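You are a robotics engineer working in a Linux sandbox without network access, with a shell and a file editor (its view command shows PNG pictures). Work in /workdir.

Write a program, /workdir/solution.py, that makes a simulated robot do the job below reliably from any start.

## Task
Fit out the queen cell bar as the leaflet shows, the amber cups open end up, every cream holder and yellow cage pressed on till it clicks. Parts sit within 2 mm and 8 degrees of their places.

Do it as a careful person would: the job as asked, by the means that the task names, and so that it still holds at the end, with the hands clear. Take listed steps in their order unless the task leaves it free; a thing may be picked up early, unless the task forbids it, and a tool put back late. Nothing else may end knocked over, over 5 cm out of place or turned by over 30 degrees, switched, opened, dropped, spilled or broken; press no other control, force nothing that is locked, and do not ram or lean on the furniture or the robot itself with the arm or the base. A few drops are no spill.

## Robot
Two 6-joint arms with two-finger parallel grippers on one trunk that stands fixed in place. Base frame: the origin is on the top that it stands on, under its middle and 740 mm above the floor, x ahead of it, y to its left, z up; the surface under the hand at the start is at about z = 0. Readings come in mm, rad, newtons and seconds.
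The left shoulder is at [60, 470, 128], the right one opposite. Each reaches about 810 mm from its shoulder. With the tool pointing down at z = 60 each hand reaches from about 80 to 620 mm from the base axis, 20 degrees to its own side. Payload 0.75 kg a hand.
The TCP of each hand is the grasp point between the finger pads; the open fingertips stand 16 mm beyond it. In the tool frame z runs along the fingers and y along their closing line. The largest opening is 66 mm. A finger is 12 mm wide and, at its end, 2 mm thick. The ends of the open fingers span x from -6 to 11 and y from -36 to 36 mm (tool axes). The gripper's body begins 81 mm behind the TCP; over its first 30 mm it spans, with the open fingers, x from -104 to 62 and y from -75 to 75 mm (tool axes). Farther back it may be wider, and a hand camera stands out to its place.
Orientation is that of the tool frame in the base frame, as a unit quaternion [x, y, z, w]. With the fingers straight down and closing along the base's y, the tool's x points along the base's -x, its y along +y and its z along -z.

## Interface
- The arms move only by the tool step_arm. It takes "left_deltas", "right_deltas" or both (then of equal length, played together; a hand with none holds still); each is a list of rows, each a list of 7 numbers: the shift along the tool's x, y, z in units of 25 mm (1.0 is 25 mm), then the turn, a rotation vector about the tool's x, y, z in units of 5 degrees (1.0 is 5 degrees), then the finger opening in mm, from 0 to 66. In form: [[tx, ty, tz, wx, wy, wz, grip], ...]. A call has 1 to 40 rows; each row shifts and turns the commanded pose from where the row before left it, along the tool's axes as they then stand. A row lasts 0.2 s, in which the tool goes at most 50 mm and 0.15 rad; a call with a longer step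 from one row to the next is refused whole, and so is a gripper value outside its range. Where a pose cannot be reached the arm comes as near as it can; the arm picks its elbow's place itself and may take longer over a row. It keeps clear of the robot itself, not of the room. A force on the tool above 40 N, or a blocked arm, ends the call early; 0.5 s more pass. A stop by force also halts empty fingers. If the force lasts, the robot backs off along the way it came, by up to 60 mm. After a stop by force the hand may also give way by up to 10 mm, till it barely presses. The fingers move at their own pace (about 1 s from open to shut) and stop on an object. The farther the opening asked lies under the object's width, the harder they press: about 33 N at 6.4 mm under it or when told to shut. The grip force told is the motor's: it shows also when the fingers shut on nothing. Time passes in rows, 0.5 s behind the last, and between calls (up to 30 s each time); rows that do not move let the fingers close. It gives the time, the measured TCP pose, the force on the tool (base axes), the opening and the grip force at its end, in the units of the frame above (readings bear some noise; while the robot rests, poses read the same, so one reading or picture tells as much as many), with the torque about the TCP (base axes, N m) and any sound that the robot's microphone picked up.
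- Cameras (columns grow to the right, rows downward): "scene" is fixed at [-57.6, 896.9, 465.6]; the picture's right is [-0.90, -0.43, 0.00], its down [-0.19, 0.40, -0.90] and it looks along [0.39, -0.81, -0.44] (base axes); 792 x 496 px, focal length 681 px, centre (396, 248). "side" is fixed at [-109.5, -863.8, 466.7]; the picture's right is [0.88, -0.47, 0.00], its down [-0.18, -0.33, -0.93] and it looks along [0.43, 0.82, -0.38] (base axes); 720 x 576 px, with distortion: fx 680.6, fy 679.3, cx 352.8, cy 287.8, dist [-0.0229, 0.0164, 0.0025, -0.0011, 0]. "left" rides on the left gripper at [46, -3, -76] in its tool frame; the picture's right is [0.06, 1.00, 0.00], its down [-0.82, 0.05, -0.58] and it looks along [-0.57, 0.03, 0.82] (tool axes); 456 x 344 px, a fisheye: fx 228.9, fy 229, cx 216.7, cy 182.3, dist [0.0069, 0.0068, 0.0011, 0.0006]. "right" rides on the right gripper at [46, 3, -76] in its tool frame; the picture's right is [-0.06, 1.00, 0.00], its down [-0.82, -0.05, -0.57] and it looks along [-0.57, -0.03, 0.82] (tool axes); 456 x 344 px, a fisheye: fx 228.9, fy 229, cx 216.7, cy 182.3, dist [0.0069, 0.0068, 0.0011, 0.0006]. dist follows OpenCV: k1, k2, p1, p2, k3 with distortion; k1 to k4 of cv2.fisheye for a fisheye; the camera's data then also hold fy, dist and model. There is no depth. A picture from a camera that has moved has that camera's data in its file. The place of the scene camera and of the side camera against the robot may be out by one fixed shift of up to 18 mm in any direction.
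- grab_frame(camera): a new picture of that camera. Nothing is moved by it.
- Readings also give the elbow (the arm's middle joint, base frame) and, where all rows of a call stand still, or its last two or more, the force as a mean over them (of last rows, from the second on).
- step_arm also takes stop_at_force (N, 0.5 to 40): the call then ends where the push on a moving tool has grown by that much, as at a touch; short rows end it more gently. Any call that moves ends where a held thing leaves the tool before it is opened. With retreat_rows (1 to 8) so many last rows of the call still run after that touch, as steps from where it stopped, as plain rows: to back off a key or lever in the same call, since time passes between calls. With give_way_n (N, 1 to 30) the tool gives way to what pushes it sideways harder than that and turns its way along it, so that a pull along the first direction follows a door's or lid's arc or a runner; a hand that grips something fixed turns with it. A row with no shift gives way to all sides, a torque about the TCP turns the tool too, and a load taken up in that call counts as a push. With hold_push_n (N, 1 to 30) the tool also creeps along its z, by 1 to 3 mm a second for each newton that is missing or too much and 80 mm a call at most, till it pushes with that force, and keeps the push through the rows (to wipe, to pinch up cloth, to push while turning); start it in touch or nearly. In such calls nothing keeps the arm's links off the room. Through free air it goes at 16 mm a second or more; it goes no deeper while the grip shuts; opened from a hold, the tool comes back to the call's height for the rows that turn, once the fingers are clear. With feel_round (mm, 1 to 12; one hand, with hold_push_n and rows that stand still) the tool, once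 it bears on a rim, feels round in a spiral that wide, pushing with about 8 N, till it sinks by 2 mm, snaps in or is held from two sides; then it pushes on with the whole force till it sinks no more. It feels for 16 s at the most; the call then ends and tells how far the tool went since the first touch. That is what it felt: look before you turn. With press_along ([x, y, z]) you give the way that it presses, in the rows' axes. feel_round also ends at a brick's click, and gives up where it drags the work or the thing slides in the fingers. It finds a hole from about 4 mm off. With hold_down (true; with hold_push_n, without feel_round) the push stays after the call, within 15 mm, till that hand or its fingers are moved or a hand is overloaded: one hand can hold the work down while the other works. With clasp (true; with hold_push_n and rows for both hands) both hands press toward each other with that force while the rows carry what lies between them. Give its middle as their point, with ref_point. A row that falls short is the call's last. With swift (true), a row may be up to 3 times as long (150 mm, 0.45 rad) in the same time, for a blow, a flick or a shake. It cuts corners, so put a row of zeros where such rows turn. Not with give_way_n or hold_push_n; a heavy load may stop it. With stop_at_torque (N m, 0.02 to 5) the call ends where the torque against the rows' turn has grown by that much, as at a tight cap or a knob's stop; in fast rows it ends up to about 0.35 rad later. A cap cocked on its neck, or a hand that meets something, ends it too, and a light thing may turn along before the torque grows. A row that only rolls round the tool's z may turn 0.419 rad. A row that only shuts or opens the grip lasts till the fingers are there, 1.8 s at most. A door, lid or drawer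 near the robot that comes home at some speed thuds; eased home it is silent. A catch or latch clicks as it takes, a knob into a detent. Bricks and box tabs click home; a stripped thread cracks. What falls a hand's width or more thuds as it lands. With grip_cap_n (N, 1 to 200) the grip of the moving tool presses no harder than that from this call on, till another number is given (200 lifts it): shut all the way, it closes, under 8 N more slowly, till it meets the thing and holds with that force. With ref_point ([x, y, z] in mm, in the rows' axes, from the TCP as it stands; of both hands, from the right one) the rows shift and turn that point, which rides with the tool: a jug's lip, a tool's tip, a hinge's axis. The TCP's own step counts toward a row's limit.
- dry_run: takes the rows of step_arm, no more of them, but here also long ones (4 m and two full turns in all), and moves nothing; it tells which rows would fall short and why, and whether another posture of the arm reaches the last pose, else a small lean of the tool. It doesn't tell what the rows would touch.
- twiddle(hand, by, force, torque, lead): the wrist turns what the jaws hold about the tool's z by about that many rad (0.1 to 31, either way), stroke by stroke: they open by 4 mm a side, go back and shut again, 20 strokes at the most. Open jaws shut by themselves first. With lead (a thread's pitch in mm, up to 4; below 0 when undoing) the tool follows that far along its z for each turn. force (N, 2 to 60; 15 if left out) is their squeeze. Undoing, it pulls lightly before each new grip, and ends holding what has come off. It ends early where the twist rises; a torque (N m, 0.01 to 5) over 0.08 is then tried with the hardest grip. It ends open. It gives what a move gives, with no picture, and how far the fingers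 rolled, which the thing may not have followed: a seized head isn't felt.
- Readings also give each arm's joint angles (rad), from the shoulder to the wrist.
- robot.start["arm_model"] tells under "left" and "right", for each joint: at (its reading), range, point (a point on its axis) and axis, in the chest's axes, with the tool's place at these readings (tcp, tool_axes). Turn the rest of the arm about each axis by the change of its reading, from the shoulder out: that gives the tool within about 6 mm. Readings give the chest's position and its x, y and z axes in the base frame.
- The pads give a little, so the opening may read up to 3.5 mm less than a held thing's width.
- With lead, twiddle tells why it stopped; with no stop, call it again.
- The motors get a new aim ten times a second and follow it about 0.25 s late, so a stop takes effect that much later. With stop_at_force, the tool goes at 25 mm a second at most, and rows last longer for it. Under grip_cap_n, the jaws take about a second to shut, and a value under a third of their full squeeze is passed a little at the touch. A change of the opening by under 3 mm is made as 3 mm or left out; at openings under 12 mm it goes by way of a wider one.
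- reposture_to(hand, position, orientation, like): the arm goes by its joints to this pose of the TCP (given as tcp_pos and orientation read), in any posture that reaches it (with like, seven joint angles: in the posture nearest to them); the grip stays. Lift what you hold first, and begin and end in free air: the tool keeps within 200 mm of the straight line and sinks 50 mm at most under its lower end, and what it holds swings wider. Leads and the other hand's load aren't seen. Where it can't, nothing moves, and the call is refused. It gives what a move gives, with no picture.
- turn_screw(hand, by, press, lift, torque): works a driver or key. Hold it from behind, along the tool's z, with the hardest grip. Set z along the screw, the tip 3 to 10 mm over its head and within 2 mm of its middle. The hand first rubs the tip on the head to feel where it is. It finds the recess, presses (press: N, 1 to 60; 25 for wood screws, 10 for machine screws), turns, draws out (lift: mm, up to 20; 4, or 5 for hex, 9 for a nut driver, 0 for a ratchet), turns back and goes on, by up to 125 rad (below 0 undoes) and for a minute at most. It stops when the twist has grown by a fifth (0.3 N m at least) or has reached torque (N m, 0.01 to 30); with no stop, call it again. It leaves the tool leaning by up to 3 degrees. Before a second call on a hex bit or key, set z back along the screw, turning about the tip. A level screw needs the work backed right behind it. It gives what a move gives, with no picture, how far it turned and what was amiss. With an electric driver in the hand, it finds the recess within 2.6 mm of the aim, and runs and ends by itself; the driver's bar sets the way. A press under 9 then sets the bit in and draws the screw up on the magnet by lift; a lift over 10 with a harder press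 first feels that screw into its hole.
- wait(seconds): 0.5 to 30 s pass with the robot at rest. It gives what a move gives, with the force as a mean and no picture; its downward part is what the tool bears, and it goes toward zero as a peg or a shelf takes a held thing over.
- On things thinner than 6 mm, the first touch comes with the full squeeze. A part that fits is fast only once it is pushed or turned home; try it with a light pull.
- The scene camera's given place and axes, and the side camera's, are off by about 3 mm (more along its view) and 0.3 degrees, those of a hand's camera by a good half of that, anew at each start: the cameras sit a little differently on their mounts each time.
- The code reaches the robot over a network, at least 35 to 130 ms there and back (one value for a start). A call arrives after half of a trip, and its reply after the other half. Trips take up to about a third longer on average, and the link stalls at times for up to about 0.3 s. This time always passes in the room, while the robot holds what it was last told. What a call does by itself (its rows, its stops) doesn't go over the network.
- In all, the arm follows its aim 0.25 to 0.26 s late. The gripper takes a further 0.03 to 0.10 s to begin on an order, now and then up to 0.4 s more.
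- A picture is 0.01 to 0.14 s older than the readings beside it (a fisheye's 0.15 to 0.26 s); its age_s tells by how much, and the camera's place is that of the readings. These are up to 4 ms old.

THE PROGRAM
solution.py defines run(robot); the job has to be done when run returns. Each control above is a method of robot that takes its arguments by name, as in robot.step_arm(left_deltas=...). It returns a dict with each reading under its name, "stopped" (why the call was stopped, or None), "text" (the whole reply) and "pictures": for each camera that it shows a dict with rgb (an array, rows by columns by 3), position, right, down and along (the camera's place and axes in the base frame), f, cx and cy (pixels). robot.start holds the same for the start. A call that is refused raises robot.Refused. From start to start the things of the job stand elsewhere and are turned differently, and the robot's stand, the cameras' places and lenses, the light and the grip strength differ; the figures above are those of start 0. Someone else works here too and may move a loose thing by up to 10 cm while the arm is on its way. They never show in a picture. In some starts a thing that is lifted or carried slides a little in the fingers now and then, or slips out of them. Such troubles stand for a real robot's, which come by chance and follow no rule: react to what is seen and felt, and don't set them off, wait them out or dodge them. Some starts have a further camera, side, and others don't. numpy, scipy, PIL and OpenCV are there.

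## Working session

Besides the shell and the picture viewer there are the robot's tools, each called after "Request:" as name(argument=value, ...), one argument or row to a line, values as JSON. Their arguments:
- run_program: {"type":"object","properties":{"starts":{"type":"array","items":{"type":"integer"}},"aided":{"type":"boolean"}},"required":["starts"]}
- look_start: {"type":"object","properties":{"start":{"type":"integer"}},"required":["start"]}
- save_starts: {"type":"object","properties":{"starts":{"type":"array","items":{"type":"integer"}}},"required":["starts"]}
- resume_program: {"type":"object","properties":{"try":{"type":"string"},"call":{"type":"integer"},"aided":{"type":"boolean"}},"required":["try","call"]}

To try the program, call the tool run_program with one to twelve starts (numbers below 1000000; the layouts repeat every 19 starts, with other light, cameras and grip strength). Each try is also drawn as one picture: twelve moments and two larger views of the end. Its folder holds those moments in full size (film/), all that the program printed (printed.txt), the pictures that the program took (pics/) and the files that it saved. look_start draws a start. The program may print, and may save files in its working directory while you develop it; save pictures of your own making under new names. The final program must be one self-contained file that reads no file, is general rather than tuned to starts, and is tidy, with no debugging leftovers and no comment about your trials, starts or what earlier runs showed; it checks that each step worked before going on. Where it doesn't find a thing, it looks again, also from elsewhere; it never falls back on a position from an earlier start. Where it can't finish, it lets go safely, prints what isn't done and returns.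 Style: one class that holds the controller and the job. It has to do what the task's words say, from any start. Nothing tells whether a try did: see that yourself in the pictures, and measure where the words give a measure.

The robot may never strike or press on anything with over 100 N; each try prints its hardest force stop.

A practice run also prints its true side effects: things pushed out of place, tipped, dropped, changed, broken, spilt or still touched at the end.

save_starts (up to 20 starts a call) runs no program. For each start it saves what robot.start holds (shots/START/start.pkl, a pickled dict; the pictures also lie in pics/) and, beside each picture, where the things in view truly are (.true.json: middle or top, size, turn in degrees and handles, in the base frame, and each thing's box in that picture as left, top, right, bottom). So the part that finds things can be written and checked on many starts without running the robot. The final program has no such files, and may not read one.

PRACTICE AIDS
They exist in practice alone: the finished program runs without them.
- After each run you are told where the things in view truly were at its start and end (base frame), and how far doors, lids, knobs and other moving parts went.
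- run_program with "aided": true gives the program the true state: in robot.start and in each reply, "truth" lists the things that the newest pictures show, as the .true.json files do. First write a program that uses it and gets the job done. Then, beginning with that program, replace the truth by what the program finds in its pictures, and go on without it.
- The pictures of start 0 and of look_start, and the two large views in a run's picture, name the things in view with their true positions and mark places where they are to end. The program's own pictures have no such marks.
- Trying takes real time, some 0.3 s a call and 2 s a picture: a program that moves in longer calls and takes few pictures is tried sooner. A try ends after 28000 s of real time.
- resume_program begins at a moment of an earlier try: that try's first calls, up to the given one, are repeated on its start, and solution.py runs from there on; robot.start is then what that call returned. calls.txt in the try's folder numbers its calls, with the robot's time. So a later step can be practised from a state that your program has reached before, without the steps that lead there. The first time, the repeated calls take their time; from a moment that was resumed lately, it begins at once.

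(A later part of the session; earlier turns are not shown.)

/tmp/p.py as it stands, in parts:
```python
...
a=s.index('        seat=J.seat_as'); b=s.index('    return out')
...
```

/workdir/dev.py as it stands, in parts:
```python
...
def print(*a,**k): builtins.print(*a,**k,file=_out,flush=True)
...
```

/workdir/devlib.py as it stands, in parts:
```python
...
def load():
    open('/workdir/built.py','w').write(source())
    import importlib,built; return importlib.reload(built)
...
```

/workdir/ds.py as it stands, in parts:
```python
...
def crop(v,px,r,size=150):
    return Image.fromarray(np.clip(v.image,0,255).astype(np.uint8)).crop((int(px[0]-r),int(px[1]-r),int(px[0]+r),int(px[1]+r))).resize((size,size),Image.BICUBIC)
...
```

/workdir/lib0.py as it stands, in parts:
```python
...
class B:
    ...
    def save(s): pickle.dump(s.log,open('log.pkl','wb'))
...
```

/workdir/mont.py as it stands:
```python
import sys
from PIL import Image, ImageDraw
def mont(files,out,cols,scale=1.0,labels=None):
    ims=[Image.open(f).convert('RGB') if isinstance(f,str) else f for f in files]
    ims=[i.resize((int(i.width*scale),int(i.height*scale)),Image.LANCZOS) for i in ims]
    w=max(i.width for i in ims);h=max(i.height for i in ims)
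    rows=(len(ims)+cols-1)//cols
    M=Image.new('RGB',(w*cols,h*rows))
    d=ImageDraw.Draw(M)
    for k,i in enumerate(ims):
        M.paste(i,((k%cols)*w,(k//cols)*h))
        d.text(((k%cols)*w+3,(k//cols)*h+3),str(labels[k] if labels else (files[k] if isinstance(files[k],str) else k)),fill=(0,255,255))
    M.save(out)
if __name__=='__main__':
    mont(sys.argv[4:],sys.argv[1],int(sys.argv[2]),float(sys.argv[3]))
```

```bash
cd /workdir; cat > t74.py <<'E'
# for each start of a run: the picture taken straight after each cage/cup phase, cropped on the bar
from devlib import *
import json
run=sys.argv[1]
ds=sorted(glob.glob(f'/workdir/runs/{run}_start*'),key=lambda d:int(d.split('start')[-1]))
W=Image.new('RGB',(456*3,344*((len(ds)+2)//3)))
for k,d in enumerate(ds):
    fs=sorted(glob.glob(d+'/pics/*.png'),key=lambda f:int(os.path.basename(f).split('_')[0]))
    fs=[f for f in fs if not os.path.basename(f).startswith('000') and ('left' in f or 'right' in f)]
    P=np.array([json.load(open(f[:-3]+'json'))['position'] for f in fs])
    high=P[:,2]>310
    starts=[i for i in range(40,len(fs)) if high[i] and not high[i-1] and high[i:i+5].all()]
    # the survey that opens the cage phase: the first one that is preceded by four looks at the bar
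    pick=None
    for i in starts:
        Q=P[i-5:i]
        A=np.array([json.load(open(f[:-3]+'json'))['along'] for f in fs[i-4:i]])
        n=[int(os.path.basename(f).split('_')[0]) for f in fs[i-5:i]]
        if max(np.diff(n))<=7 and (P[i-4:i,2]>150).all(): pick=i
    f=fs[pick-2]
    im=Image.open(f).convert('RGB').crop((60,20,400,276)).resize((456,344),Image.LANCZOS); ImageDraw.Draw(im).text((5,5),d.split('/')[-1]+' '+os.path.basename(f),fill=(255,0,255)); W.paste(im,(456*(k%3),344*(k//3)))
W.save('v/a.png')
E
python3 t74.py 044
```

```text
(no output)
```

View /workdir/v/a.png

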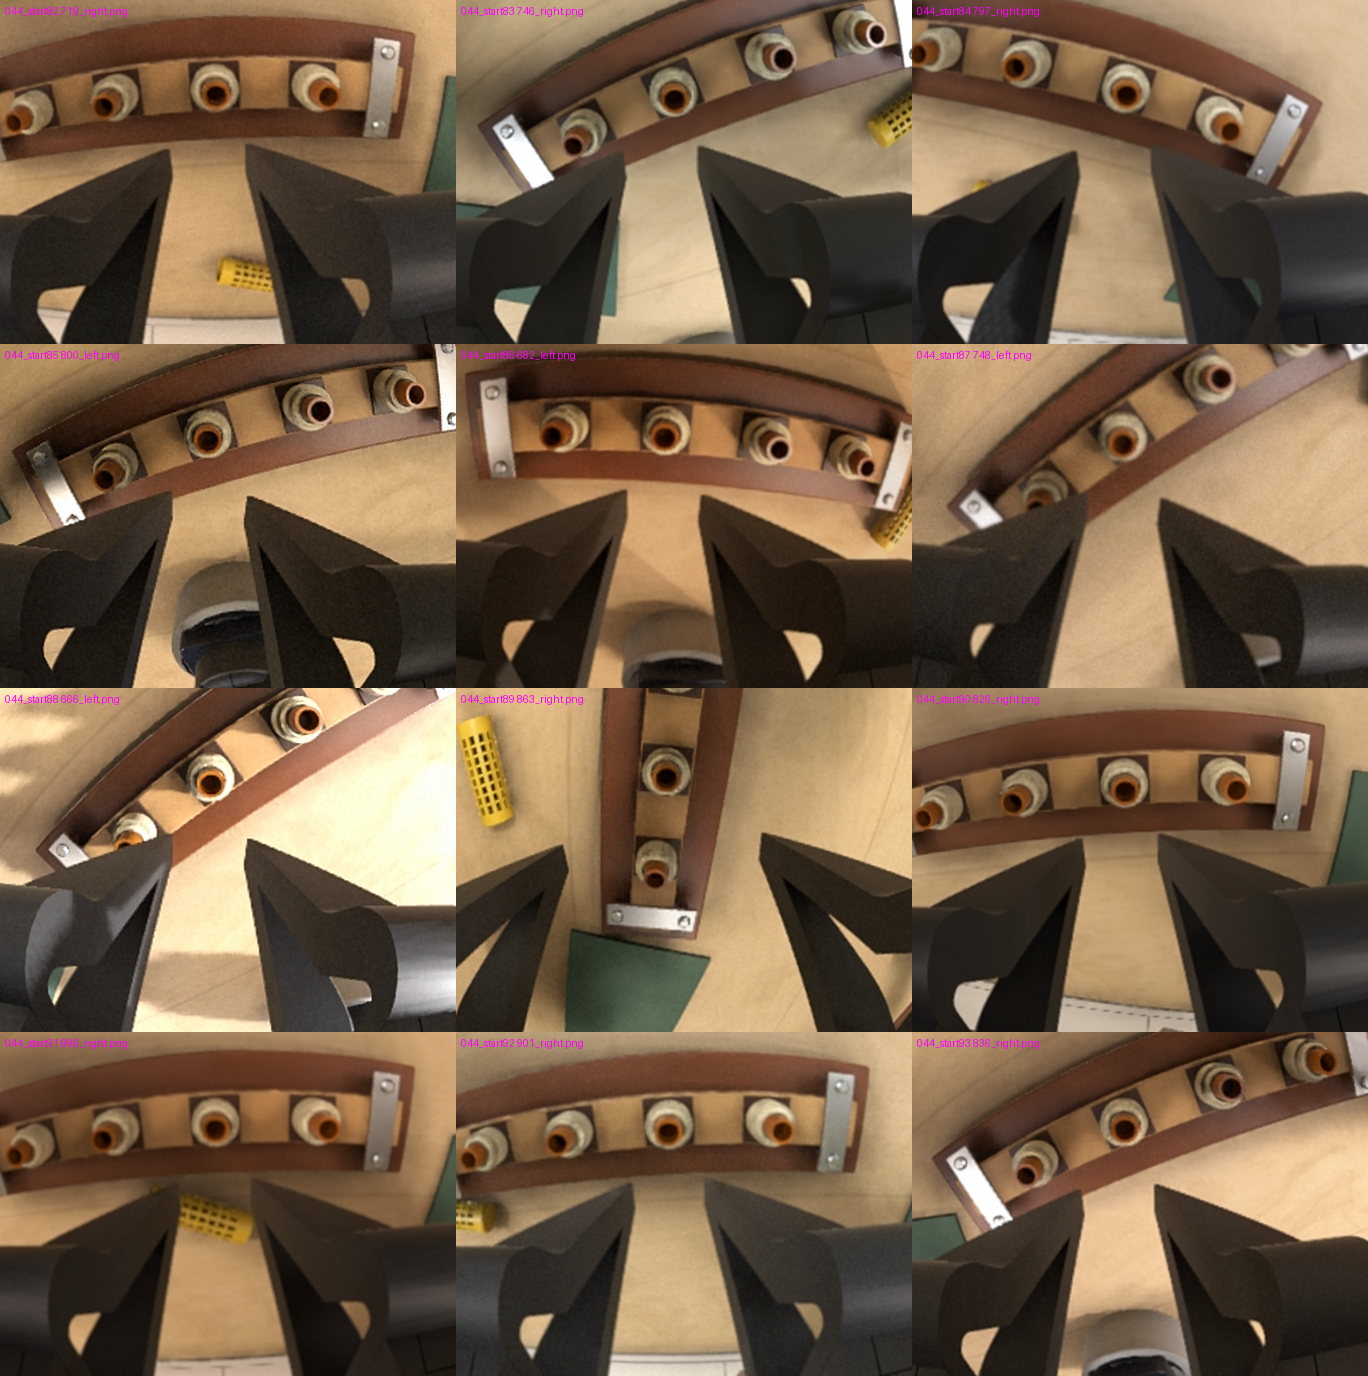

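```bash
cd /workdir; cat > t75.py <<'E'
# for each start: the four looks at the cups that open the cage phase, cropped on the cup looked at
from devlib import *
import json
ds=[d for run in sys.argv[1:] for d in sorted(glob.glob(f'/workdir/runs/{run}_start*'),key=lambda d:int(d.split('start')[-1]))]
W=Image.new('RGB',(3*(4*110+12),116*((len(ds)+2)//3)),'white')
for k,d in enumerate(ds):
    fs=sorted(glob.glob(d+'/pics/*.png'),key=lambda f:int(os.path.basename(f).split('_')[0]))
    fs=[f for f in fs if not os.path.basename(f).startswith('000') and ('left' in f or 'right' in f)]
    P=np.array([json.load(open(f[:-3]+'json'))['position'] for f in fs])
    high=P[:,2]>310
    starts=[i for i in range(40,len(fs)) if high[i] and not high[i-1] and high[i:i+5].all()]
    pick=None
    for i in starts:
        n=[int(os.path.basename(f).split('_')[0]) for f in fs[i-4:i]]
        if max(np.diff(n))<=7 and (P[i-4:i,2]>150).all() and pick is None and n[0]>500: pick=i
    for j,f in enumerate(fs[pick-4:pick]):
        im=Image.open(f).convert('RGB').crop((185,55,255,125)).resize((110,110),Image.LANCZOS)
        if not j: ImageDraw.Draw(im).text((3,3),d.split('start')[-1],fill=(0,0,255))
        W.paste(im,((k%3)*452+110*j,116*(k//3)))
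W.save('v/a.png')
E
python3 t75.py 043 044; python3 - <<'E'
from PIL import Image
import glob
f='/workdir/runs/044_start90/film/'+sorted(__import__('os').listdir('/workdir/runs/044_start90/film'))[-1]
im=Image.open(f); print(im.size); im.resize((im.width*3//2,im.height*3//2),Image.LANCZOS).save('/workdir/v/b.png')
E
```

```text
(640, 400)
```

View /workdir/v/a.png

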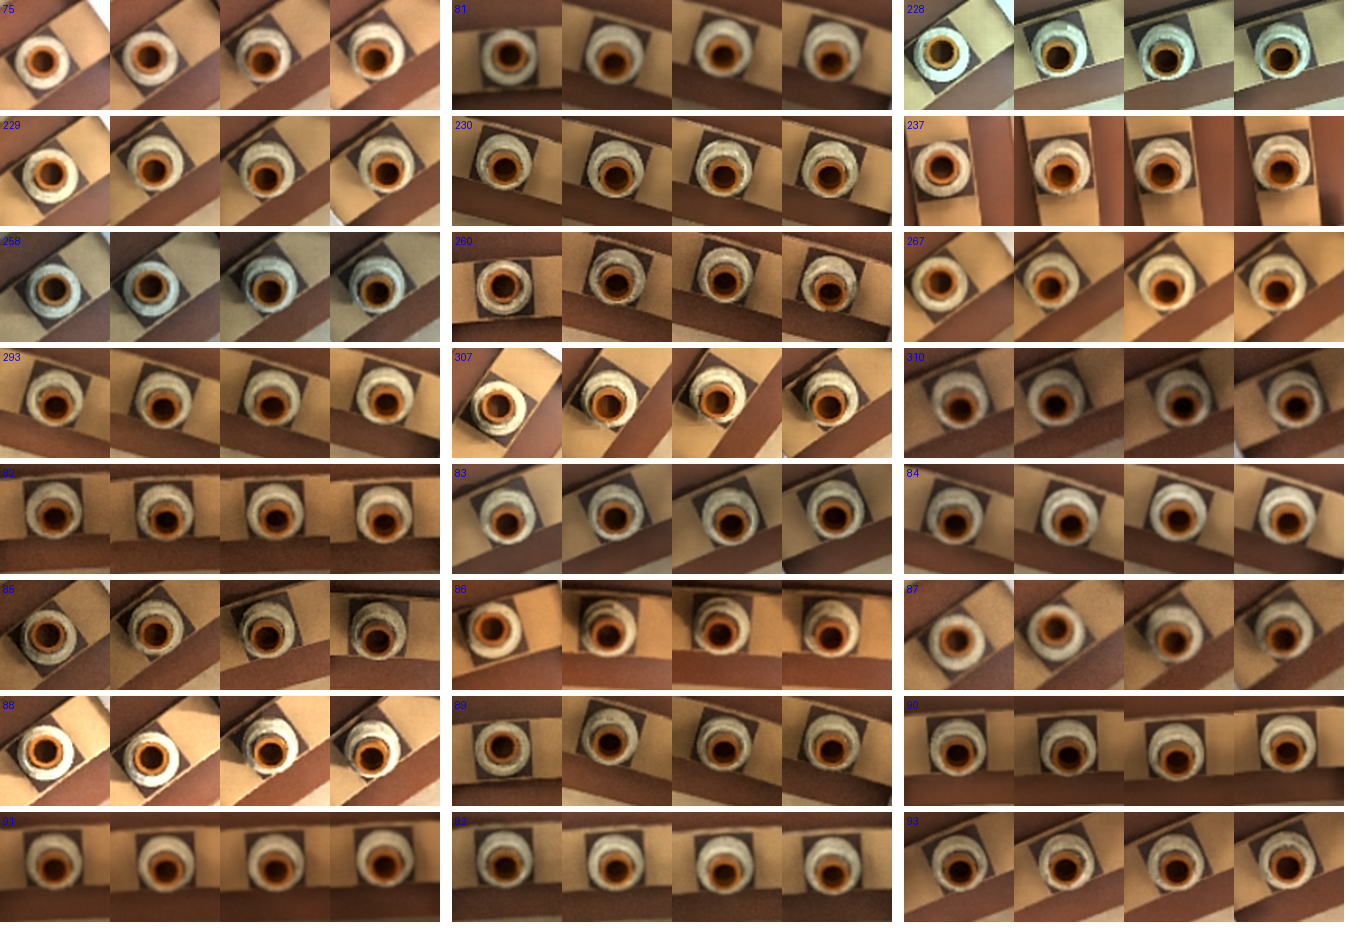

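View /workdir/v/b.png

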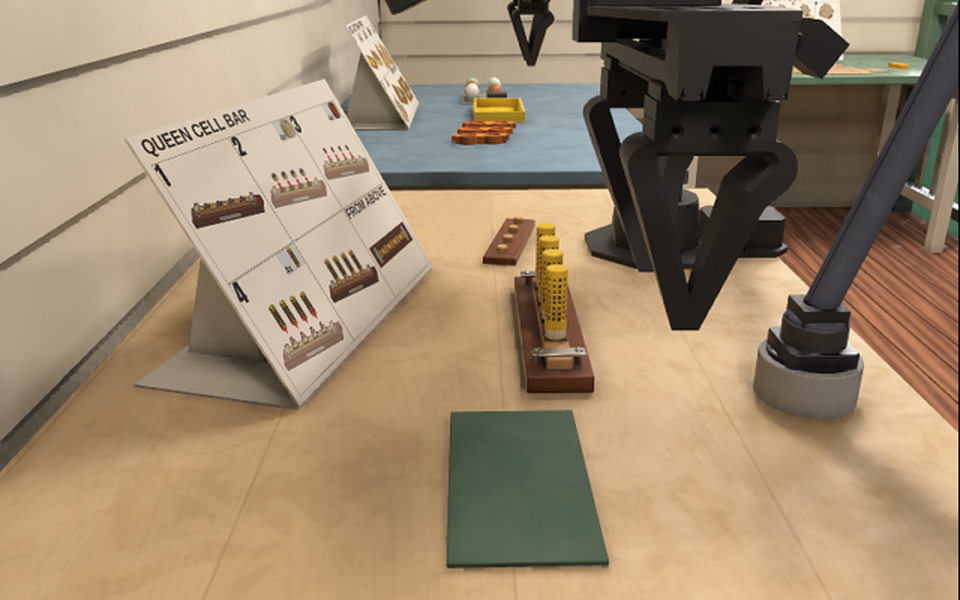

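Request:
run_program(
  starts=[94,95,96,97,98,99,100,4111,52007,130999,700321,918273],
)

```text
start 94: the program ran to its end; ended at 1693 s after 1086 calls; force stops 0; side effects: none; picture: runs/045_start94/film.png
truly, at the start (base frame, mm): amber cell cup middle [210.0, 442.0, 7.0], turned -77.0 degrees; amber cell cup middle [167.0, 271.0, 12.0], turned -102.0 degrees; amber cell cup middle [179.0, 197.0, 12.0], turned 127.0 degrees; amber cell cup middle [318.0, 16.0, 7.0], turned -25.0 degrees; cream cup holder middle [330.0, 308.0, 8.0], turned 87.0 degrees; yellow roller cage middle [449.0, -396.0, 12.0], turned -2.0 degrees; cream cup holder middle [213.0, 315.0, 13.0], turned -63.0 degrees; yellow roller cage middle [443.0, -304.0, 12.0], turned 82.0 degrees; cream cup holder middle [193.0, 156.0, 11.0], turned -17.0 degrees; yellow roller cage middle [282.0, -517.0, 12.0], turned 107.0 degrees; cream cup holder middle [402.0, 92.0, 8.0], turned -46.0 degrees; yellow roller cage middle [209.0, -235.0, 12.0], turned 103.0 degrees; green parts board middle [198.0, 279.0, 3.0], turned -63.0 degrees; peg board middle [361.0, -328.0, 11.0], turned -126.0 degrees; leaflet middle [585.0, -20.0, 133.0], turned -95.0 degrees
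truly, at the end (base frame, mm): amber cell cup middle [250.0, 25.0, 52.0], turned 121.0 degrees; amber cell cup middle [250.0, -75.0, 51.0], turned 119.0 degrees; amber cell cup middle [250.0, -25.0, 51.0], turned 129.0 degrees; amber cell cup middle [250.0, -125.0, 51.0], turned 74.0 degrees; cream cup holder middle [250.0, 25.0, 42.0], turned -13.0 degrees; yellow roller cage middle [250.0, -75.0, 79.0], turned 117.0 degrees; cream cup holder middle [250.0, -125.0, 42.0], turned -80.0 degrees; yellow roller cage middle [250.0, -125.0, 79.0], turned 113.0 degrees; cream cup holder middle [250.0, -25.0, 42.0], turned 82.0 degrees; yellow roller cage middle [250.0, 24.0, 79.0], turned -1.0 degrees; cream cup holder middle [250.0, -75.0, 42.0], turned -146.0 degrees; yellow roller cage middle [250.0, -25.0, 79.0], turned -24.0 degrees; peg board middle [361.0, -328.0, 11.0], turned -126.0 degrees; green parts board middle [198.0, 279.0, 3.0], turned -63.0 degrees

start 95: the program ran to its end; ended at 1828 s after 1213 calls; force stops 0; side effects: none; picture: runs/045_start95/film.png
truly, at the start (base frame, mm): amber cell cup middle [529.0, 314.0, 7.0], turned -157.0 degrees; amber cell cup middle [280.0, 326.0, 12.0], turned -144.0 degrees; amber cell cup middle [267.0, 255.0, 12.0], turned -161.0 degrees; amber cell cup middle [241.0, 212.0, 12.0], turned -100.0 degrees; cream cup holder middle [359.0, 495.0, 8.0], turned -147.0 degrees; yellow roller cage middle [276.0, -359.0, 12.0], turned 105.0 degrees; cream cup holder middle [276.0, 463.0, 8.0], turned -74.0 degrees; yellow roller cage middle [422.0, -8.0, 12.0], turned -56.0 degrees; cream cup holder middle [325.0, 227.0, 13.0], turned 38.0 degrees; yellow roller cage middle [443.0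, -408.0, 12.0], turned 53.0 degrees; cream cup holder middle [414.0, -68.0, 8.0], turned 120.0 degrees; yellow roller cage middle [374.0, -464.0, 12.0], turned -100.0 degrees; green parts board middle [283.0, 281.0, 3.0], turned -100.0 degrees; peg board middle [360.0, -300.0, 11.0], turned -90.0 degrees; leaflet middle [642.0, 43.0, 133.0], turned -99.0 degrees
truly, at the end (base frame, mm): amber cell cup middle [300.0, 25.0, 52.0], turned 164.0 degrees; amber cell cup middle [300.0, -25.0, 51.0], turned 75.0 degrees; amber cell cup middle [300.0, 75.0, 51.0], turned 79.0 degrees; amber cell cup middle [300.0, -75.0, 51.0], turned 111.0 degrees; cream cup holder middle [300.0, -75.0, 42.0], turned 74.0 degrees; yellow roller cage middle [300.0, 25.0, 79.0], turned -17.0 degrees; cream cup holder middle [300.0, 75.0, 42.0], turned -173.0 degrees; yellow roller cage middle [300.0, 75.0, 79.0], turned 34.0 degrees; cream cup holder middle [300.0, 25.0, 42.0], turned 177.0 degrees; yellow roller cage middle [300.0, -25.0, 79.0], turned 1.0 degrees; cream cup holder middle [300.0, -25.0, 42.0], turned -162.0 degrees; yellow roller cage middle [300.0, -75.0, 79.0], turned -138.0 degrees; green parts board middle [283.0, 281.0, 3.0], turned -100.0 degrees; peg board middle [360.0, -300.0, 11.0], turned -90.0 degrees
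Looking again: a holder does not go home.

start 96: the program ran to its end; ended at 1961 s after 1263 calls; force stops 0; side effects: none; picture: runs/045_start96/film.png
truly, at the start (base frame, mm): amber cell cup middle [279.0, 399.0, 12.0], turned -100.0 degrees; amber cell cup middle [558.0, 266.0, 7.0], turned -80.0 degrees; amber cell cup middle [262.0, 300.0, 12.0], turned -100.0 degrees; amber cell cup middle [447.0, 248.0, 7.0], turned 115.0 degrees; cream cup holder middle [322.0, 407.0, 13.0], turned 140.0 degrees; yellow roller cage middle [465.0, -151.0, 12.0], turned -60.0 degrees; cream cup holder middle [408.0, 444.0, 8.0], turned 156.0 degrees; yellow roller cage middle [424.0, -214.0, 12.0], turned 166.0 degrees; cream cup holder middle [321.0, 290.0, 13.0], turned -100.0 degrees; yellow roller cage middle [200.0, -342.0, 12.0], turned 32.0 degrees; cream cup holder middle [376.0, -55.0, 8.0], turned -54.0 degrees; yellow roller cage middle [260.0, -412.0, 11.0], turned -67.0 degrees; peg board middle [277.0, -272.0, 11.0], turned -87.0 degrees; green parts board middle [296.0, 320.0, 3.0], turned -100.0 degrees
truly, at the end (base frame, mm): amber cell cup middle [300.0, -75.0, 51.0], turned 62.0 degrees; amber cell cup middle [300.0, 75.0, 52.0], turned -95.0 degrees; amber cell cup middle [300.0, -25.0, 52.0], turned 106.0 degrees; amber cell cup middle [300.0, 25.0, 51.0], turned 97.0 degrees; cream cup holder middle [300.0, 25.0, 42.0], turned -2.0 degrees; yellow roller cage middle [300.0, 75.0, 79.0], turned 151.0 degrees; cream cup holder middle [300.0, 75.0, 42.0], turned 37.0 degrees; yellow roller cage middle [300.0, -25.0, 79.0], turned 61.0 degrees; cream cup holder middle [300.0, -75.0, 42.0], turned 139.0 degrees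; yellow roller cage middle [300.0, -75.0, 79.0], turned 165.0 degrees; cream cup holder middle [300.0, -25.0, 42.0], turned -13.0 degrees; yellow roller cage middle [300.0, 25.0, 79.0], turned 82.0 degrees; green parts board middle [296.0, 320.0, 3.0], turned -100.0 degrees; peg board middle [277.0, -272.0, 11.0], turned -87.0 degrees
Looking again: a cup does not go home.

start 97: the program ran to its end; ended at 1997 s after 1278 calls; force stops 0; side effects: none; picture: runs/045_start97/film.png
truly, at the start (base frame, mm): amber cell cup middle [243.0, 248.0, 12.0], turned -147.0 degrees; amber cell cup middle [220.0, 175.0, 12.0], turned -90.0 degrees; amber cell cup middle [220.0, 125.0, 12.0], turned -90.0 degrees; amber cell cup middle [344.0, -74.0, 7.0], turned -117.0 degrees; cream cup holder middle [115.0, 237.0, 8.0], turned 7.0 degrees; yellow roller cage middle [316.0, -432.0, 12.0], turned 61.0 degrees; cream cup holder middle [280.0, 175.0, 13.0], turned -90.0 degrees; yellow roller cage middle [289.0, -378.0, 12.0], turned -34.0 degrees; cream cup holder middle [265.0, 99.0, 13.0], turned -80.0 degrees; yellow roller cage middle [302.0, -262.0, 12.0], turned 103.0 degrees; cream cup holder middle [324.0, -26.0, 8.0], turned -86.0 degrees; yellow roller cage middle [299.0, -600.0, 12.0], turned 117.0 degrees; green parts board middle [250.0, 150.0, 3.0], turned -90.0 degrees; leaflet middle [482.0, -38.0, 133.0], turned -86.0 degrees; peg board middle [195.0, -442.0, 11.0], turned -78.0 degrees
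truly, at the end (base frame, mm): amber cell cup middle [200.0, -75.0, 52.0], turned -89.0 degrees; amber cell cup middle [200.0, -175.0, 51.0], turned -146.0 degrees; amber cell cup middle [200.0, -225.0, 51.0], turned -130.0 degrees; amber cell cup middle [200.0, -125.0, 51.0], turned -10.0 degrees; cream cup holder middle [200.0, -125.0, 42.0], turned -131.0 degrees; yellow roller cage middle [200.0, -225.0, 79.0], turned 178.0 degrees; cream cup holder middle [200.0, -225.0, 42.0], turned -66.0 degrees; yellow roller cage middle [200.0, -125.0, 79.0], turned 45.0 degrees; cream cup holder middle [200.0, -175.0, 42.0], turned 178.0 degrees; yellow roller cage middle [200.0, -175.0, 79.0], turned 161.0 degrees; cream cup holder middle [200.0, -75.0, 42.0], turned -7.0 degrees; yellow roller cage middle [200.0, -75.0, 79.0], turned -165.0 degrees; peg board middle [195.0, -442.0, 11.0], turned -78.0 degrees; green parts board middle [250.0, 150.0, 3.0], turned -90.0 degrees
Looking again: the hand cannot be lined up.
Looking again: no way was found to move a holder.
Looking again: no holder is where one seemed to be.

start 98: the program ran to its end; ended at 2045 s after 1272 calls; force stops 0; side effects: none; picture: runs/045_start98/film.png
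truly, at the start (base frame, mm): amber cell cup middle [224.0, 326.0, 7.0], turned -167.0 degrees; amber cell cup middle [315.0, 224.0, 12.0], turned -91.0 degrees; amber cell cup middle [314.0, 174.0, 12.0], turned -91.0 degrees; amber cell cup middle [324.0, 72.0, 6.0], turned 4.0 degrees; cream cup holder middle [311.0, 315.0, 11.0], turned -113.0 degrees; yellow roller cage middle [358.0, -349.0, 12.0], turned -112.0 degrees; cream cup holder middle [375.0, 222.0, 13.0], turned -91.0 degrees; yellow roller cage middle [275.0, -518.0, 12.0], turned 56.0 degrees; cream cup holder middle [359.0, 169.0, 13.0], turned -138.0 degrees; yellow roller cage middle [176.0, -352.0, 12.0], turned 7.0 degrees; cream cup holder middle [53.0, 80.0, 8.0], turned 55.0 degrees; yellow roller cage middle [186.0, -224.0, 12.0], turned 10.0 degrees; green parts board middle [345.0, 198.0, 3.0], turned -91.0 degrees; leaflet middle [549.0, 48.0, 133.0], turned -83.0 degrees; peg board middle [308.0, -362.0, 11.0], turned -86.0 degrees
truly, at the end (base frame, mm): amber cell cup middle [200.0, 25.0, 51.0], turned -128.0 degrees; amber cell cup middle [200.0, -75.0, 51.0], turned 108.0 degrees; amber cell cup middle [200.0, -125.0, 51.0], turned -106.0 degrees; amber cell cup middle [200.0, -25.0, 51.0], turned 108.0 degrees; cream cup holder middle [200.0, -25.0, 42.0], turned 93.0 degrees; yellow roller cage middle [200.0, -125.0, 79.0], turned -135.0 degrees; cream cup holder middle [200.0, -75.0, 42.0], turned -171.0 degrees; yellow roller cage middle [200.0, -25.0, 79.0], turned 162.0 degrees; cream cup holder middle [200.0, -125.0, 42.0], turned -98.0 degrees; yellow roller cage middle [200.0, -75.0, 79.0], turned 174.0 degrees; cream cup holder middle [200.0, 25.0, 42.0],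 turned -69.0 degrees; yellow roller cage middle [200.0, 25.0, 79.0], turned -167.0 degrees; peg board middle [308.0, -362.0, 11.0], turned -86.0 degrees; green parts board middle [345.0, 198.0, 3.0], turned -91.0 degrees

start 99: the program ran to its end; ended at 1648 s after 1072 calls; force stops 0; side effects: none; picture: runs/045_start99/film.png
truly, at the start (base frame, mm): amber cell cup middle [99.0, 291.0, 7.0], turned 134.0 degrees; amber cell cup middle [241.0, 219.0, 12.0], turned -72.0 degrees; amber cell cup middle [256.0, 171.0, 12.0], turned -72.0 degrees; amber cell cup middle [235.0, 52.0, 7.0], turned -18.0 degrees; cream cup holder middle [308.0, 426.0, 8.0], turned -118.0 degrees; yellow roller cage middle [306.0, -191.0, 12.0], turned -79.0 degrees; cream cup holder middle [298.0, 237.0, 13.0], turned -72.0 degrees; yellow roller cage middle [272.0, -371.0, 11.0], turned 0.0 degrees; cream cup holder middle [313.0, 189.0, 13.0], turned -72.0 degrees; yellow roller cage middle [317.0, -349.0, 12.0], turned 89.0 degrees; cream cup holder middle [222.0, 10.0, 8.0], turned -112.0 degrees; yellow roller cage middle [150.0, -301.0, 12.0], turned 82.0 degrees; leaflet middle [483.0, -3.0, 133.0], turned -89.0 degrees; green parts board middle [277.0, 204.0, 3.0], turned -72.0 degrees; peg board middle [210.0, -350.0, 11.0], turned -90.0 degrees
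truly, at the end (base frame, mm): amber cell cup middle [150.0, -125.0, 51.0], turned -65.0 degrees; amber cell cup middle [150.0, 25.0, 51.0], turned -12.0 degrees; amber cell cup middle [150.0, -75.0, 51.0], turned 9.0 degrees; amber cell cup middle [150.0, -25.0, 51.0], turned 63.0 degrees; cream cup holder middle [150.0, 25.0, 42.0], turned 122.0 degrees; yellow roller cage middle [150.0, -25.0, 79.0], turned 101.0 degrees; cream cup holder middle [150.0, -125.0, 42.0], turned -33.0 degrees; yellow roller cage middle [150.0, -75.0, 79.0], turned 134.0 degrees; cream cup holder middle [150.0, -75.0, 42.0], turned -72.0 degrees; yellow roller cage middle [150.0, 25.0, 79.0], turned 13.0 degrees; cream cup holder middle [150.0, -25.0, 42.0], turned -56.0 degrees; yellow roller cage middle [150.0, -125.0, 79.0], turned 145.0 degrees; peg board middle [210.0, -350.0, 11.0], turned -90.0 degrees; green parts board middle [277.0, 204.0, 3.0], turned -72.0 degrees

start 100: the program ran to its end; ended at 1974 s after 1305 calls; force stops 0; side effects: none; picture: runs/045_start100/film.png
truly, at the start (base frame, mm): amber cell cup middle [313.0, 287.0, 12.0], turned -93.0 degrees; amber cell cup middle [310.0, 238.0, 12.0], turned -93.0 degrees; amber cell cup middle [307.0, 188.0, 12.0], turned -93.0 degrees; amber cell cup middle [331.0, 94.0, 8.0], turned 81.0 degrees; cream cup holder middle [97.0, 209.0, 8.0], turned 116.0 degrees; yellow roller cage middle [388.0, -223.0, 12.0], turned 85.0 degrees; cream cup holder middle [205.0, 140.0, 8.0], turned 48.0 degrees; yellow roller cage middle [338.0, -109.0, 12.0], turned 109.0 degrees; cream cup holder middle [367.0, 184.0, 13.0], turned -93.0 degrees; yellow roller cage middle [374.0, -536.0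, 12.0], turned -87.0 degrees; cream cup holder middle [366.0, -26.0, 8.0], turned 83.0 degrees; yellow roller cage middle [375.0, -317.0, 12.0], turned 108.0 degrees; green parts board middle [339.0, 211.0, 3.0], turned -93.0 degrees; leaflet middle [559.0, -32.0, 133.0], turned -99.0 degrees; peg board middle [310.0, -400.0, 11.0], turned -90.0 degrees
truly, at the end (base frame, mm): amber cell cup middle [250.0, -125.0, 51.0], turned 86.0 degrees; amber cell cup middle [250.0, -175.0, 51.0], turned -35.0 degrees; amber cell cup middle [250.0, -75.0, 52.0], turned 125.0 degrees; amber cell cup middle [250.0, -25.0, 51.0], turned -64.0 degrees; cream cup holder middle [250.0, -25.0, 42.0], turned 56.0 degrees; yellow roller cage middle [250.0, -25.0, 79.0], turned 90.0 degrees; cream cup holder middle [250.0, -125.0, 42.0], turned -11.0 degrees; yellow roller cage middle [250.0, -175.0, 79.0], turned -161.0 degrees; cream cup holder middle [250.0, -175.0, 42.0], turned -132.0 degrees; yellow roller cage middle [250.0, -75.0, 79.0], turned -14.0 degrees; cream cup holder middle [250.0, -75.0, 42.0], turned 143.0 degrees; yellow roller cage middle [250.0, -125.0, 79.0], turned 42.0 degrees; peg board middle [310.0, -400.0, 11.0], turned -90.0 degrees; green parts board middle [339.0, 211.0, 3.0], turned -93.0 degrees

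start 4111: the program ran to its end; ended at 1694 s after 1125 calls; force stops 0; side effects: none; picture: runs/045_start4111/film.png
truly, at the start (base frame, mm): amber cell cup middle [240.0, 206.0, 12.0], turned -121.0 degrees; amber cell cup middle [226.0, 178.0, 12.0], turned 162.0 degrees; amber cell cup middle [188.0, 121.0, 12.0], turned -121.0 degrees; amber cell cup middle [434.0, -2.0, 7.0], turned 149.0 degrees; cream cup holder middle [153.0, 309.0, 8.0], turned 30.0 degrees; yellow roller cage middle [298.0, -524.0, 12.0], turned 7.0 degrees; cream cup holder middle [265.0, 132.0, 13.0], turned -121.0 degrees; yellow roller cage middle [231.0, -229.0, 12.0], turned 107.0 degrees; cream cup holder middle [239.0, 89.0, 13.0], turned -121.0 degrees; yellow roller cage middle [368.0, -374.0, 11.0], turned -1.0 degrees; cream cup holder middle [464.0, -224.0, 8.0], turned -148.0 degrees; yellow roller cage middle [462.0, -393.0, 12.0], turned 175.0 degrees; green parts board middle [227.0, 126.0, 3.0], turned -121.0 degrees; peg board middle [315.0, -367.0, 11.0], turned -83.0 degrees; leaflet middle [645.0, -152.0, 133.0], turned -85.0 degrees
truly, at the end (base frame, mm): amber cell cup middle [300.0, -125.0, 51.0], turned 70.0 degrees; amber cell cup middle [300.0, -75.0, 52.0], turned -143.0 degrees; amber cell cup middle [300.0, -175.0, 51.0], turned -41.0 degrees; amber cell cup middle [300.0, -25.0, 52.0], turned 130.0 degrees; cream cup holder middle [300.0, -25.0, 42.0], turned -11.0 degrees; yellow roller cage middle [300.0, -25.0, 79.0], turned 156.0 degrees; cream cup holder middle [300.0, -125.0, 42.0], turned 160.0 degrees; yellow roller cage middle [300.0, -125.0, 79.0], turned 59.0 degrees; cream cup holder middle [300.0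, -75.0, 42.0], turned -168.0 degrees; yellow roller cage middle [300.0, -75.0, 79.0], turned 57.0 degrees; cream cup holder middle [300.0, -175.0, 42.0], turned 147.0 degrees; yellow roller cage middle [300.0, -175.0, 79.0], turned -165.0 degrees; peg board middle [315.0, -367.0, 11.0], turned -83.0 degrees; green parts board middle [227.0, 126.0, 3.0], turned -121.0 degrees
Looking again: no cup is where one seemed to be.

start 52007: the program ran to its end; ended at 1572 s after 1031 calls; force stops 0; side effects: none; picture: runs/045_start52007/film.png
truly, at the start (base frame, mm): amber cell cup middle [99.0, 291.0, 7.0], turned 134.0 degrees; amber cell cup middle [241.0, 219.0, 12.0], turned -72.0 degrees; amber cell cup middle [256.0, 171.0, 12.0], turned -72.0 degrees; amber cell cup middle [235.0, 52.0, 7.0], turned -18.0 degrees; cream cup holder middle [308.0, 426.0, 8.0], turned -118.0 degrees; yellow roller cage middle [306.0, -191.0, 12.0], turned -79.0 degrees; cream cup holder middle [298.0, 237.0, 13.0], turned -72.0 degrees; yellow roller cage middle [272.0, -371.0, 11.0], turned 0.0 degrees; cream cup holder middle [313.0, 189.0, 13.0], turned -72.0 degrees; yellow roller cage middle [317.0, -349.0, 12.0], turned 89.0 degrees; cream cup holder middle [222.0, 10.0, 8.0], turned -112.0 degrees; yellow roller cage middle [150.0, -301.0, 12.0], turned 82.0 degrees; leaflet middle [483.0, -3.0, 133.0], turned -89.0 degrees; green parts board middle [277.0, 204.0, 3.0], turned -72.0 degrees; peg board middle [210.0, -350.0, 11.0], turned -90.0 degrees
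truly, at the end (base frame, mm): amber cell cup middle [150.0, -125.0, 51.0], turned -64.0 degrees; amber cell cup middle [150.0, -25.0, 51.0], turned -12.0 degrees; amber cell cup middle [150.0, 25.0, 51.0], turned -8.0 degrees; amber cell cup middle [150.0, -75.0, 51.0], turned 84.0 degrees; cream cup holder middle [150.0, 25.0, 42.0], turned -178.0 degrees; yellow roller cage middle [150.0, -25.0, 79.0], turned 86.0 degrees; cream cup holder middle [150.0, -75.0, 42.0], turned -147.0 degrees; yellow roller cage middle [150.0, 25.0, 79.0], turned 131.0 degrees; cream cup holder middle [150.0, -125.0, 42.0], turned -73.0 degrees; yellow roller cage middle [150.0, -75.0, 79.0], turned 0.0 degrees; cream cup holder middle [150.0, -25.0, 42.0], turned -152.0 degrees; yellow roller cage middle [150.0, -125.0, 79.0], turned 148.0 degrees; peg board middle [210.0, -350.0, 11.0], turned -90.0 degrees; green parts board middle [277.0, 204.0, 3.0], turned -72.0 degrees

start 130999: the program ran to its end; ended at 1909 s after 1241 calls; force stops 0; side effects: none; picture: runs/045_start130999/film.png
truly, at the start (base frame, mm): amber cell cup middle [281.0, 286.0, 12.0], turned -20.0 degrees; amber cell cup middle [296.0, 207.0, 12.0], turned -99.0 degrees; amber cell cup middle [456.0, 97.0, 7.0], turned -25.0 degrees; amber cell cup middle [383.0, 48.0, 7.0], turned -96.0 degrees; cream cup holder middle [157.0, 350.0, 8.0], turned 99.0 degrees; yellow roller cage middle [277.0, -465.0, 12.0], turned -50.0 degrees; cream cup holder middle [355.0, 197.0, 13.0], turned -99.0 degrees; yellow roller cage middle [413.0, -68.0, 12.0], turned 102.0 degrees; cream cup holder middle [454.0, 24.0, 8.0], turned 40.0 degrees; yellow roller cage middle [437.0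, -335.0, 12.0], turned 176.0 degrees; cream cup holder middle [369.0, -179.0, 8.0], turned -152.0 degrees; yellow roller cage middle [371.0, -243.0, 12.0], turned -32.0 degrees; green parts board middle [322.0, 177.0, 3.0], turned -99.0 degrees; leaflet middle [631.0, -145.0, 133.0], turned -87.0 degrees; peg board middle [360.0, -400.0, 11.0], turned -90.0 degrees
truly, at the end (base frame, mm): amber cell cup middle [300.0, -75.0, 52.0], turned -4.0 degrees; amber cell cup middle [300.0, -175.0, 51.0], turned -21.0 degrees; amber cell cup middle [300.0, -125.0, 52.0], turned -106.0 degrees; amber cell cup middle [300.0, -25.0, 51.0], turned 3.0 degrees; cream cup holder middle [300.0, -25.0, 42.0], turned -42.0 degrees; yellow roller cage middle [300.0, -75.0, 79.0], turned -20.0 degrees; cream cup holder middle [300.0, -125.0, 42.0], turned 147.0 degrees; yellow roller cage middle [300.0, -25.0, 79.0], turned 138.0 degrees; cream cup holder middle [300.0, -75.0, 42.0], turned -161.0 degrees; yellow roller cage middle [300.0, -175.0, 79.0], turned 165.0 degrees; cream cup holder middle [300.0, -175.0, 42.0], turned -110.0 degrees; yellow roller cage middle [300.0, -125.0, 79.0], turned -32.0 degrees; peg board middle [360.0, -400.0, 11.0], turned -90.0 degrees; green parts board middle [322.0, 177.0, 3.0], turned -99.0 degrees

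start 700321: the program ran to its end; ended at 1778 s after 1205 calls; force stops 0; side effects: none; picture: runs/045_start700321/film.png
truly, at the start (base frame, mm): amber cell cup middle [529.0, 314.0, 7.0], turned -157.0 degrees; amber cell cup middle [280.0, 326.0, 12.0], turned -144.0 degrees; amber cell cup middle [267.0, 255.0, 12.0], turned -161.0 degrees; amber cell cup middle [241.0, 212.0, 12.0], turned -100.0 degrees; cream cup holder middle [359.0, 495.0, 8.0], turned -147.0 degrees; yellow roller cage middle [276.0, -359.0, 12.0], turned 105.0 degrees; cream cup holder middle [276.0, 463.0, 8.0], turned -74.0 degrees; yellow roller cage middle [422.0, -8.0, 12.0], turned -56.0 degrees; cream cup holder middle [325.0, 227.0, 13.0], turned 38.0 degrees; yellow roller cage middle [443.0, -408.0, 12.0], turned 53.0 degrees; cream cup holder middle [414.0, -68.0, 8.0], turned 120.0 degrees; yellow roller cage middle [374.0, -464.0, 12.0], turned -100.0 degrees; green parts board middle [283.0, 281.0, 3.0], turned -100.0 degrees; peg board middle [360.0, -300.0, 11.0], turned -90.0 degrees; leaflet middle [642.0, 43.0, 133.0], turned -99.0 degrees
truly, at the end (base frame, mm): amber cell cup middle [300.0, -25.0, 51.0], turned -179.0 degrees; amber cell cup middle [300.0, 75.0, 51.0], turned -99.0 degrees; amber cell cup middle [300.0, 25.0, 51.0], turned 77.0 degrees; amber cell cup middle [300.0, -75.0, 51.0], turned 102.0 degrees; cream cup holder middle [300.0, 75.0, 42.0], turned 134.0 degrees; yellow roller cage middle [300.0, -25.0, 79.0], turned -121.0 degrees; cream cup holder middle [300.0, 25.0, 42.0], turned 167.0 degrees; yellow roller cage middle [300.0, 75.0, 79.0], turned -18.0 degrees; cream cup holder middle [300.0, -75.0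, 42.0], turned -42.0 degrees; yellow roller cage middle [300.0, -75.0, 79.0], turned -163.0 degrees; cream cup holder middle [300.0, -25.0, 42.0], turned -160.0 degrees; yellow roller cage middle [300.0, 25.0, 79.0], turned -19.0 degrees; green parts board middle [283.0, 281.0, 3.0], turned -100.0 degrees; peg board middle [360.0, -300.0, 11.0], turned -90.0 degrees
A cup does not sit right; it is taken up again.

start 918273: the program ran to its end; ended at 2140 s after 1338 calls; force stops 0; side effects: none; picture: runs/045_start918273/film.png
truly, at the start (base frame, mm): amber cell cup middle [224.0, 326.0, 7.0], turned -167.0 degrees; amber cell cup middle [315.0, 224.0, 12.0], turned -91.0 degrees; amber cell cup middle [314.0, 174.0, 12.0], turned -91.0 degrees; amber cell cup middle [324.0, 72.0, 6.0], turned 4.0 degrees; cream cup holder middle [311.0, 315.0, 11.0], turned -113.0 degrees; yellow roller cage middle [358.0, -349.0, 12.0], turned -112.0 degrees; cream cup holder middle [375.0, 222.0, 13.0], turned -91.0 degrees; yellow roller cage middle [275.0, -518.0, 12.0], turned 56.0 degrees; cream cup holder middle [359.0, 169.0, 13.0], turned -138.0 degrees; yellow roller cage middle [176.0, -352.0, 12.0], turned 7.0 degrees; cream cup holder middle [53.0, 80.0, 8.0], turned 55.0 degrees; yellow roller cage middle [186.0, -224.0, 12.0], turned 10.0 degrees; green parts board middle [345.0, 198.0, 3.0], turned -91.0 degrees; leaflet middle [549.0, 48.0, 133.0], turned -83.0 degrees; peg board middle [308.0, -362.0, 11.0], turned -86.0 degrees
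truly, at the end (base frame, mm): amber cell cup middle [200.0, 25.0, 51.0], turned 53.0 degrees; amber cell cup middle [200.0, -125.0, 51.0], turned -131.0 degrees; amber cell cup middle [200.0, -75.0, 51.0], turned -112.0 degrees; amber cell cup middle [200.0, -25.0, 51.0], turned -140.0 degrees; cream cup holder middle [200.0, -25.0, 42.0], turned 103.0 degrees; yellow roller cage middle [200.0, -125.0, 79.0], turned -165.0 degrees; cream cup holder middle [200.0, -125.0, 42.0], turned -90.0 degrees; yellow roller cage middle [200.0, 25.0, 79.0], turned 80.0 degrees; cream cup holder middle [200.0, -75.0, 42.0], turned 163.0 degrees; yellow roller cage middle [200.0, -75.0, 79.0], turned 170.0 degrees; cream cup holder middle [200.0, 25.0, 42.0], turned -67.0 degrees; yellow roller cage middle [200.0, -25.0, 79.0], turned -168.0 degrees; peg board middle [308.0, -362.0, 11.0], turned -86.0 degrees; green parts board middle [345.0, 198.0, 3.0], turned -91.0 degrees
Looking again: a cage went astray over its socket.
```

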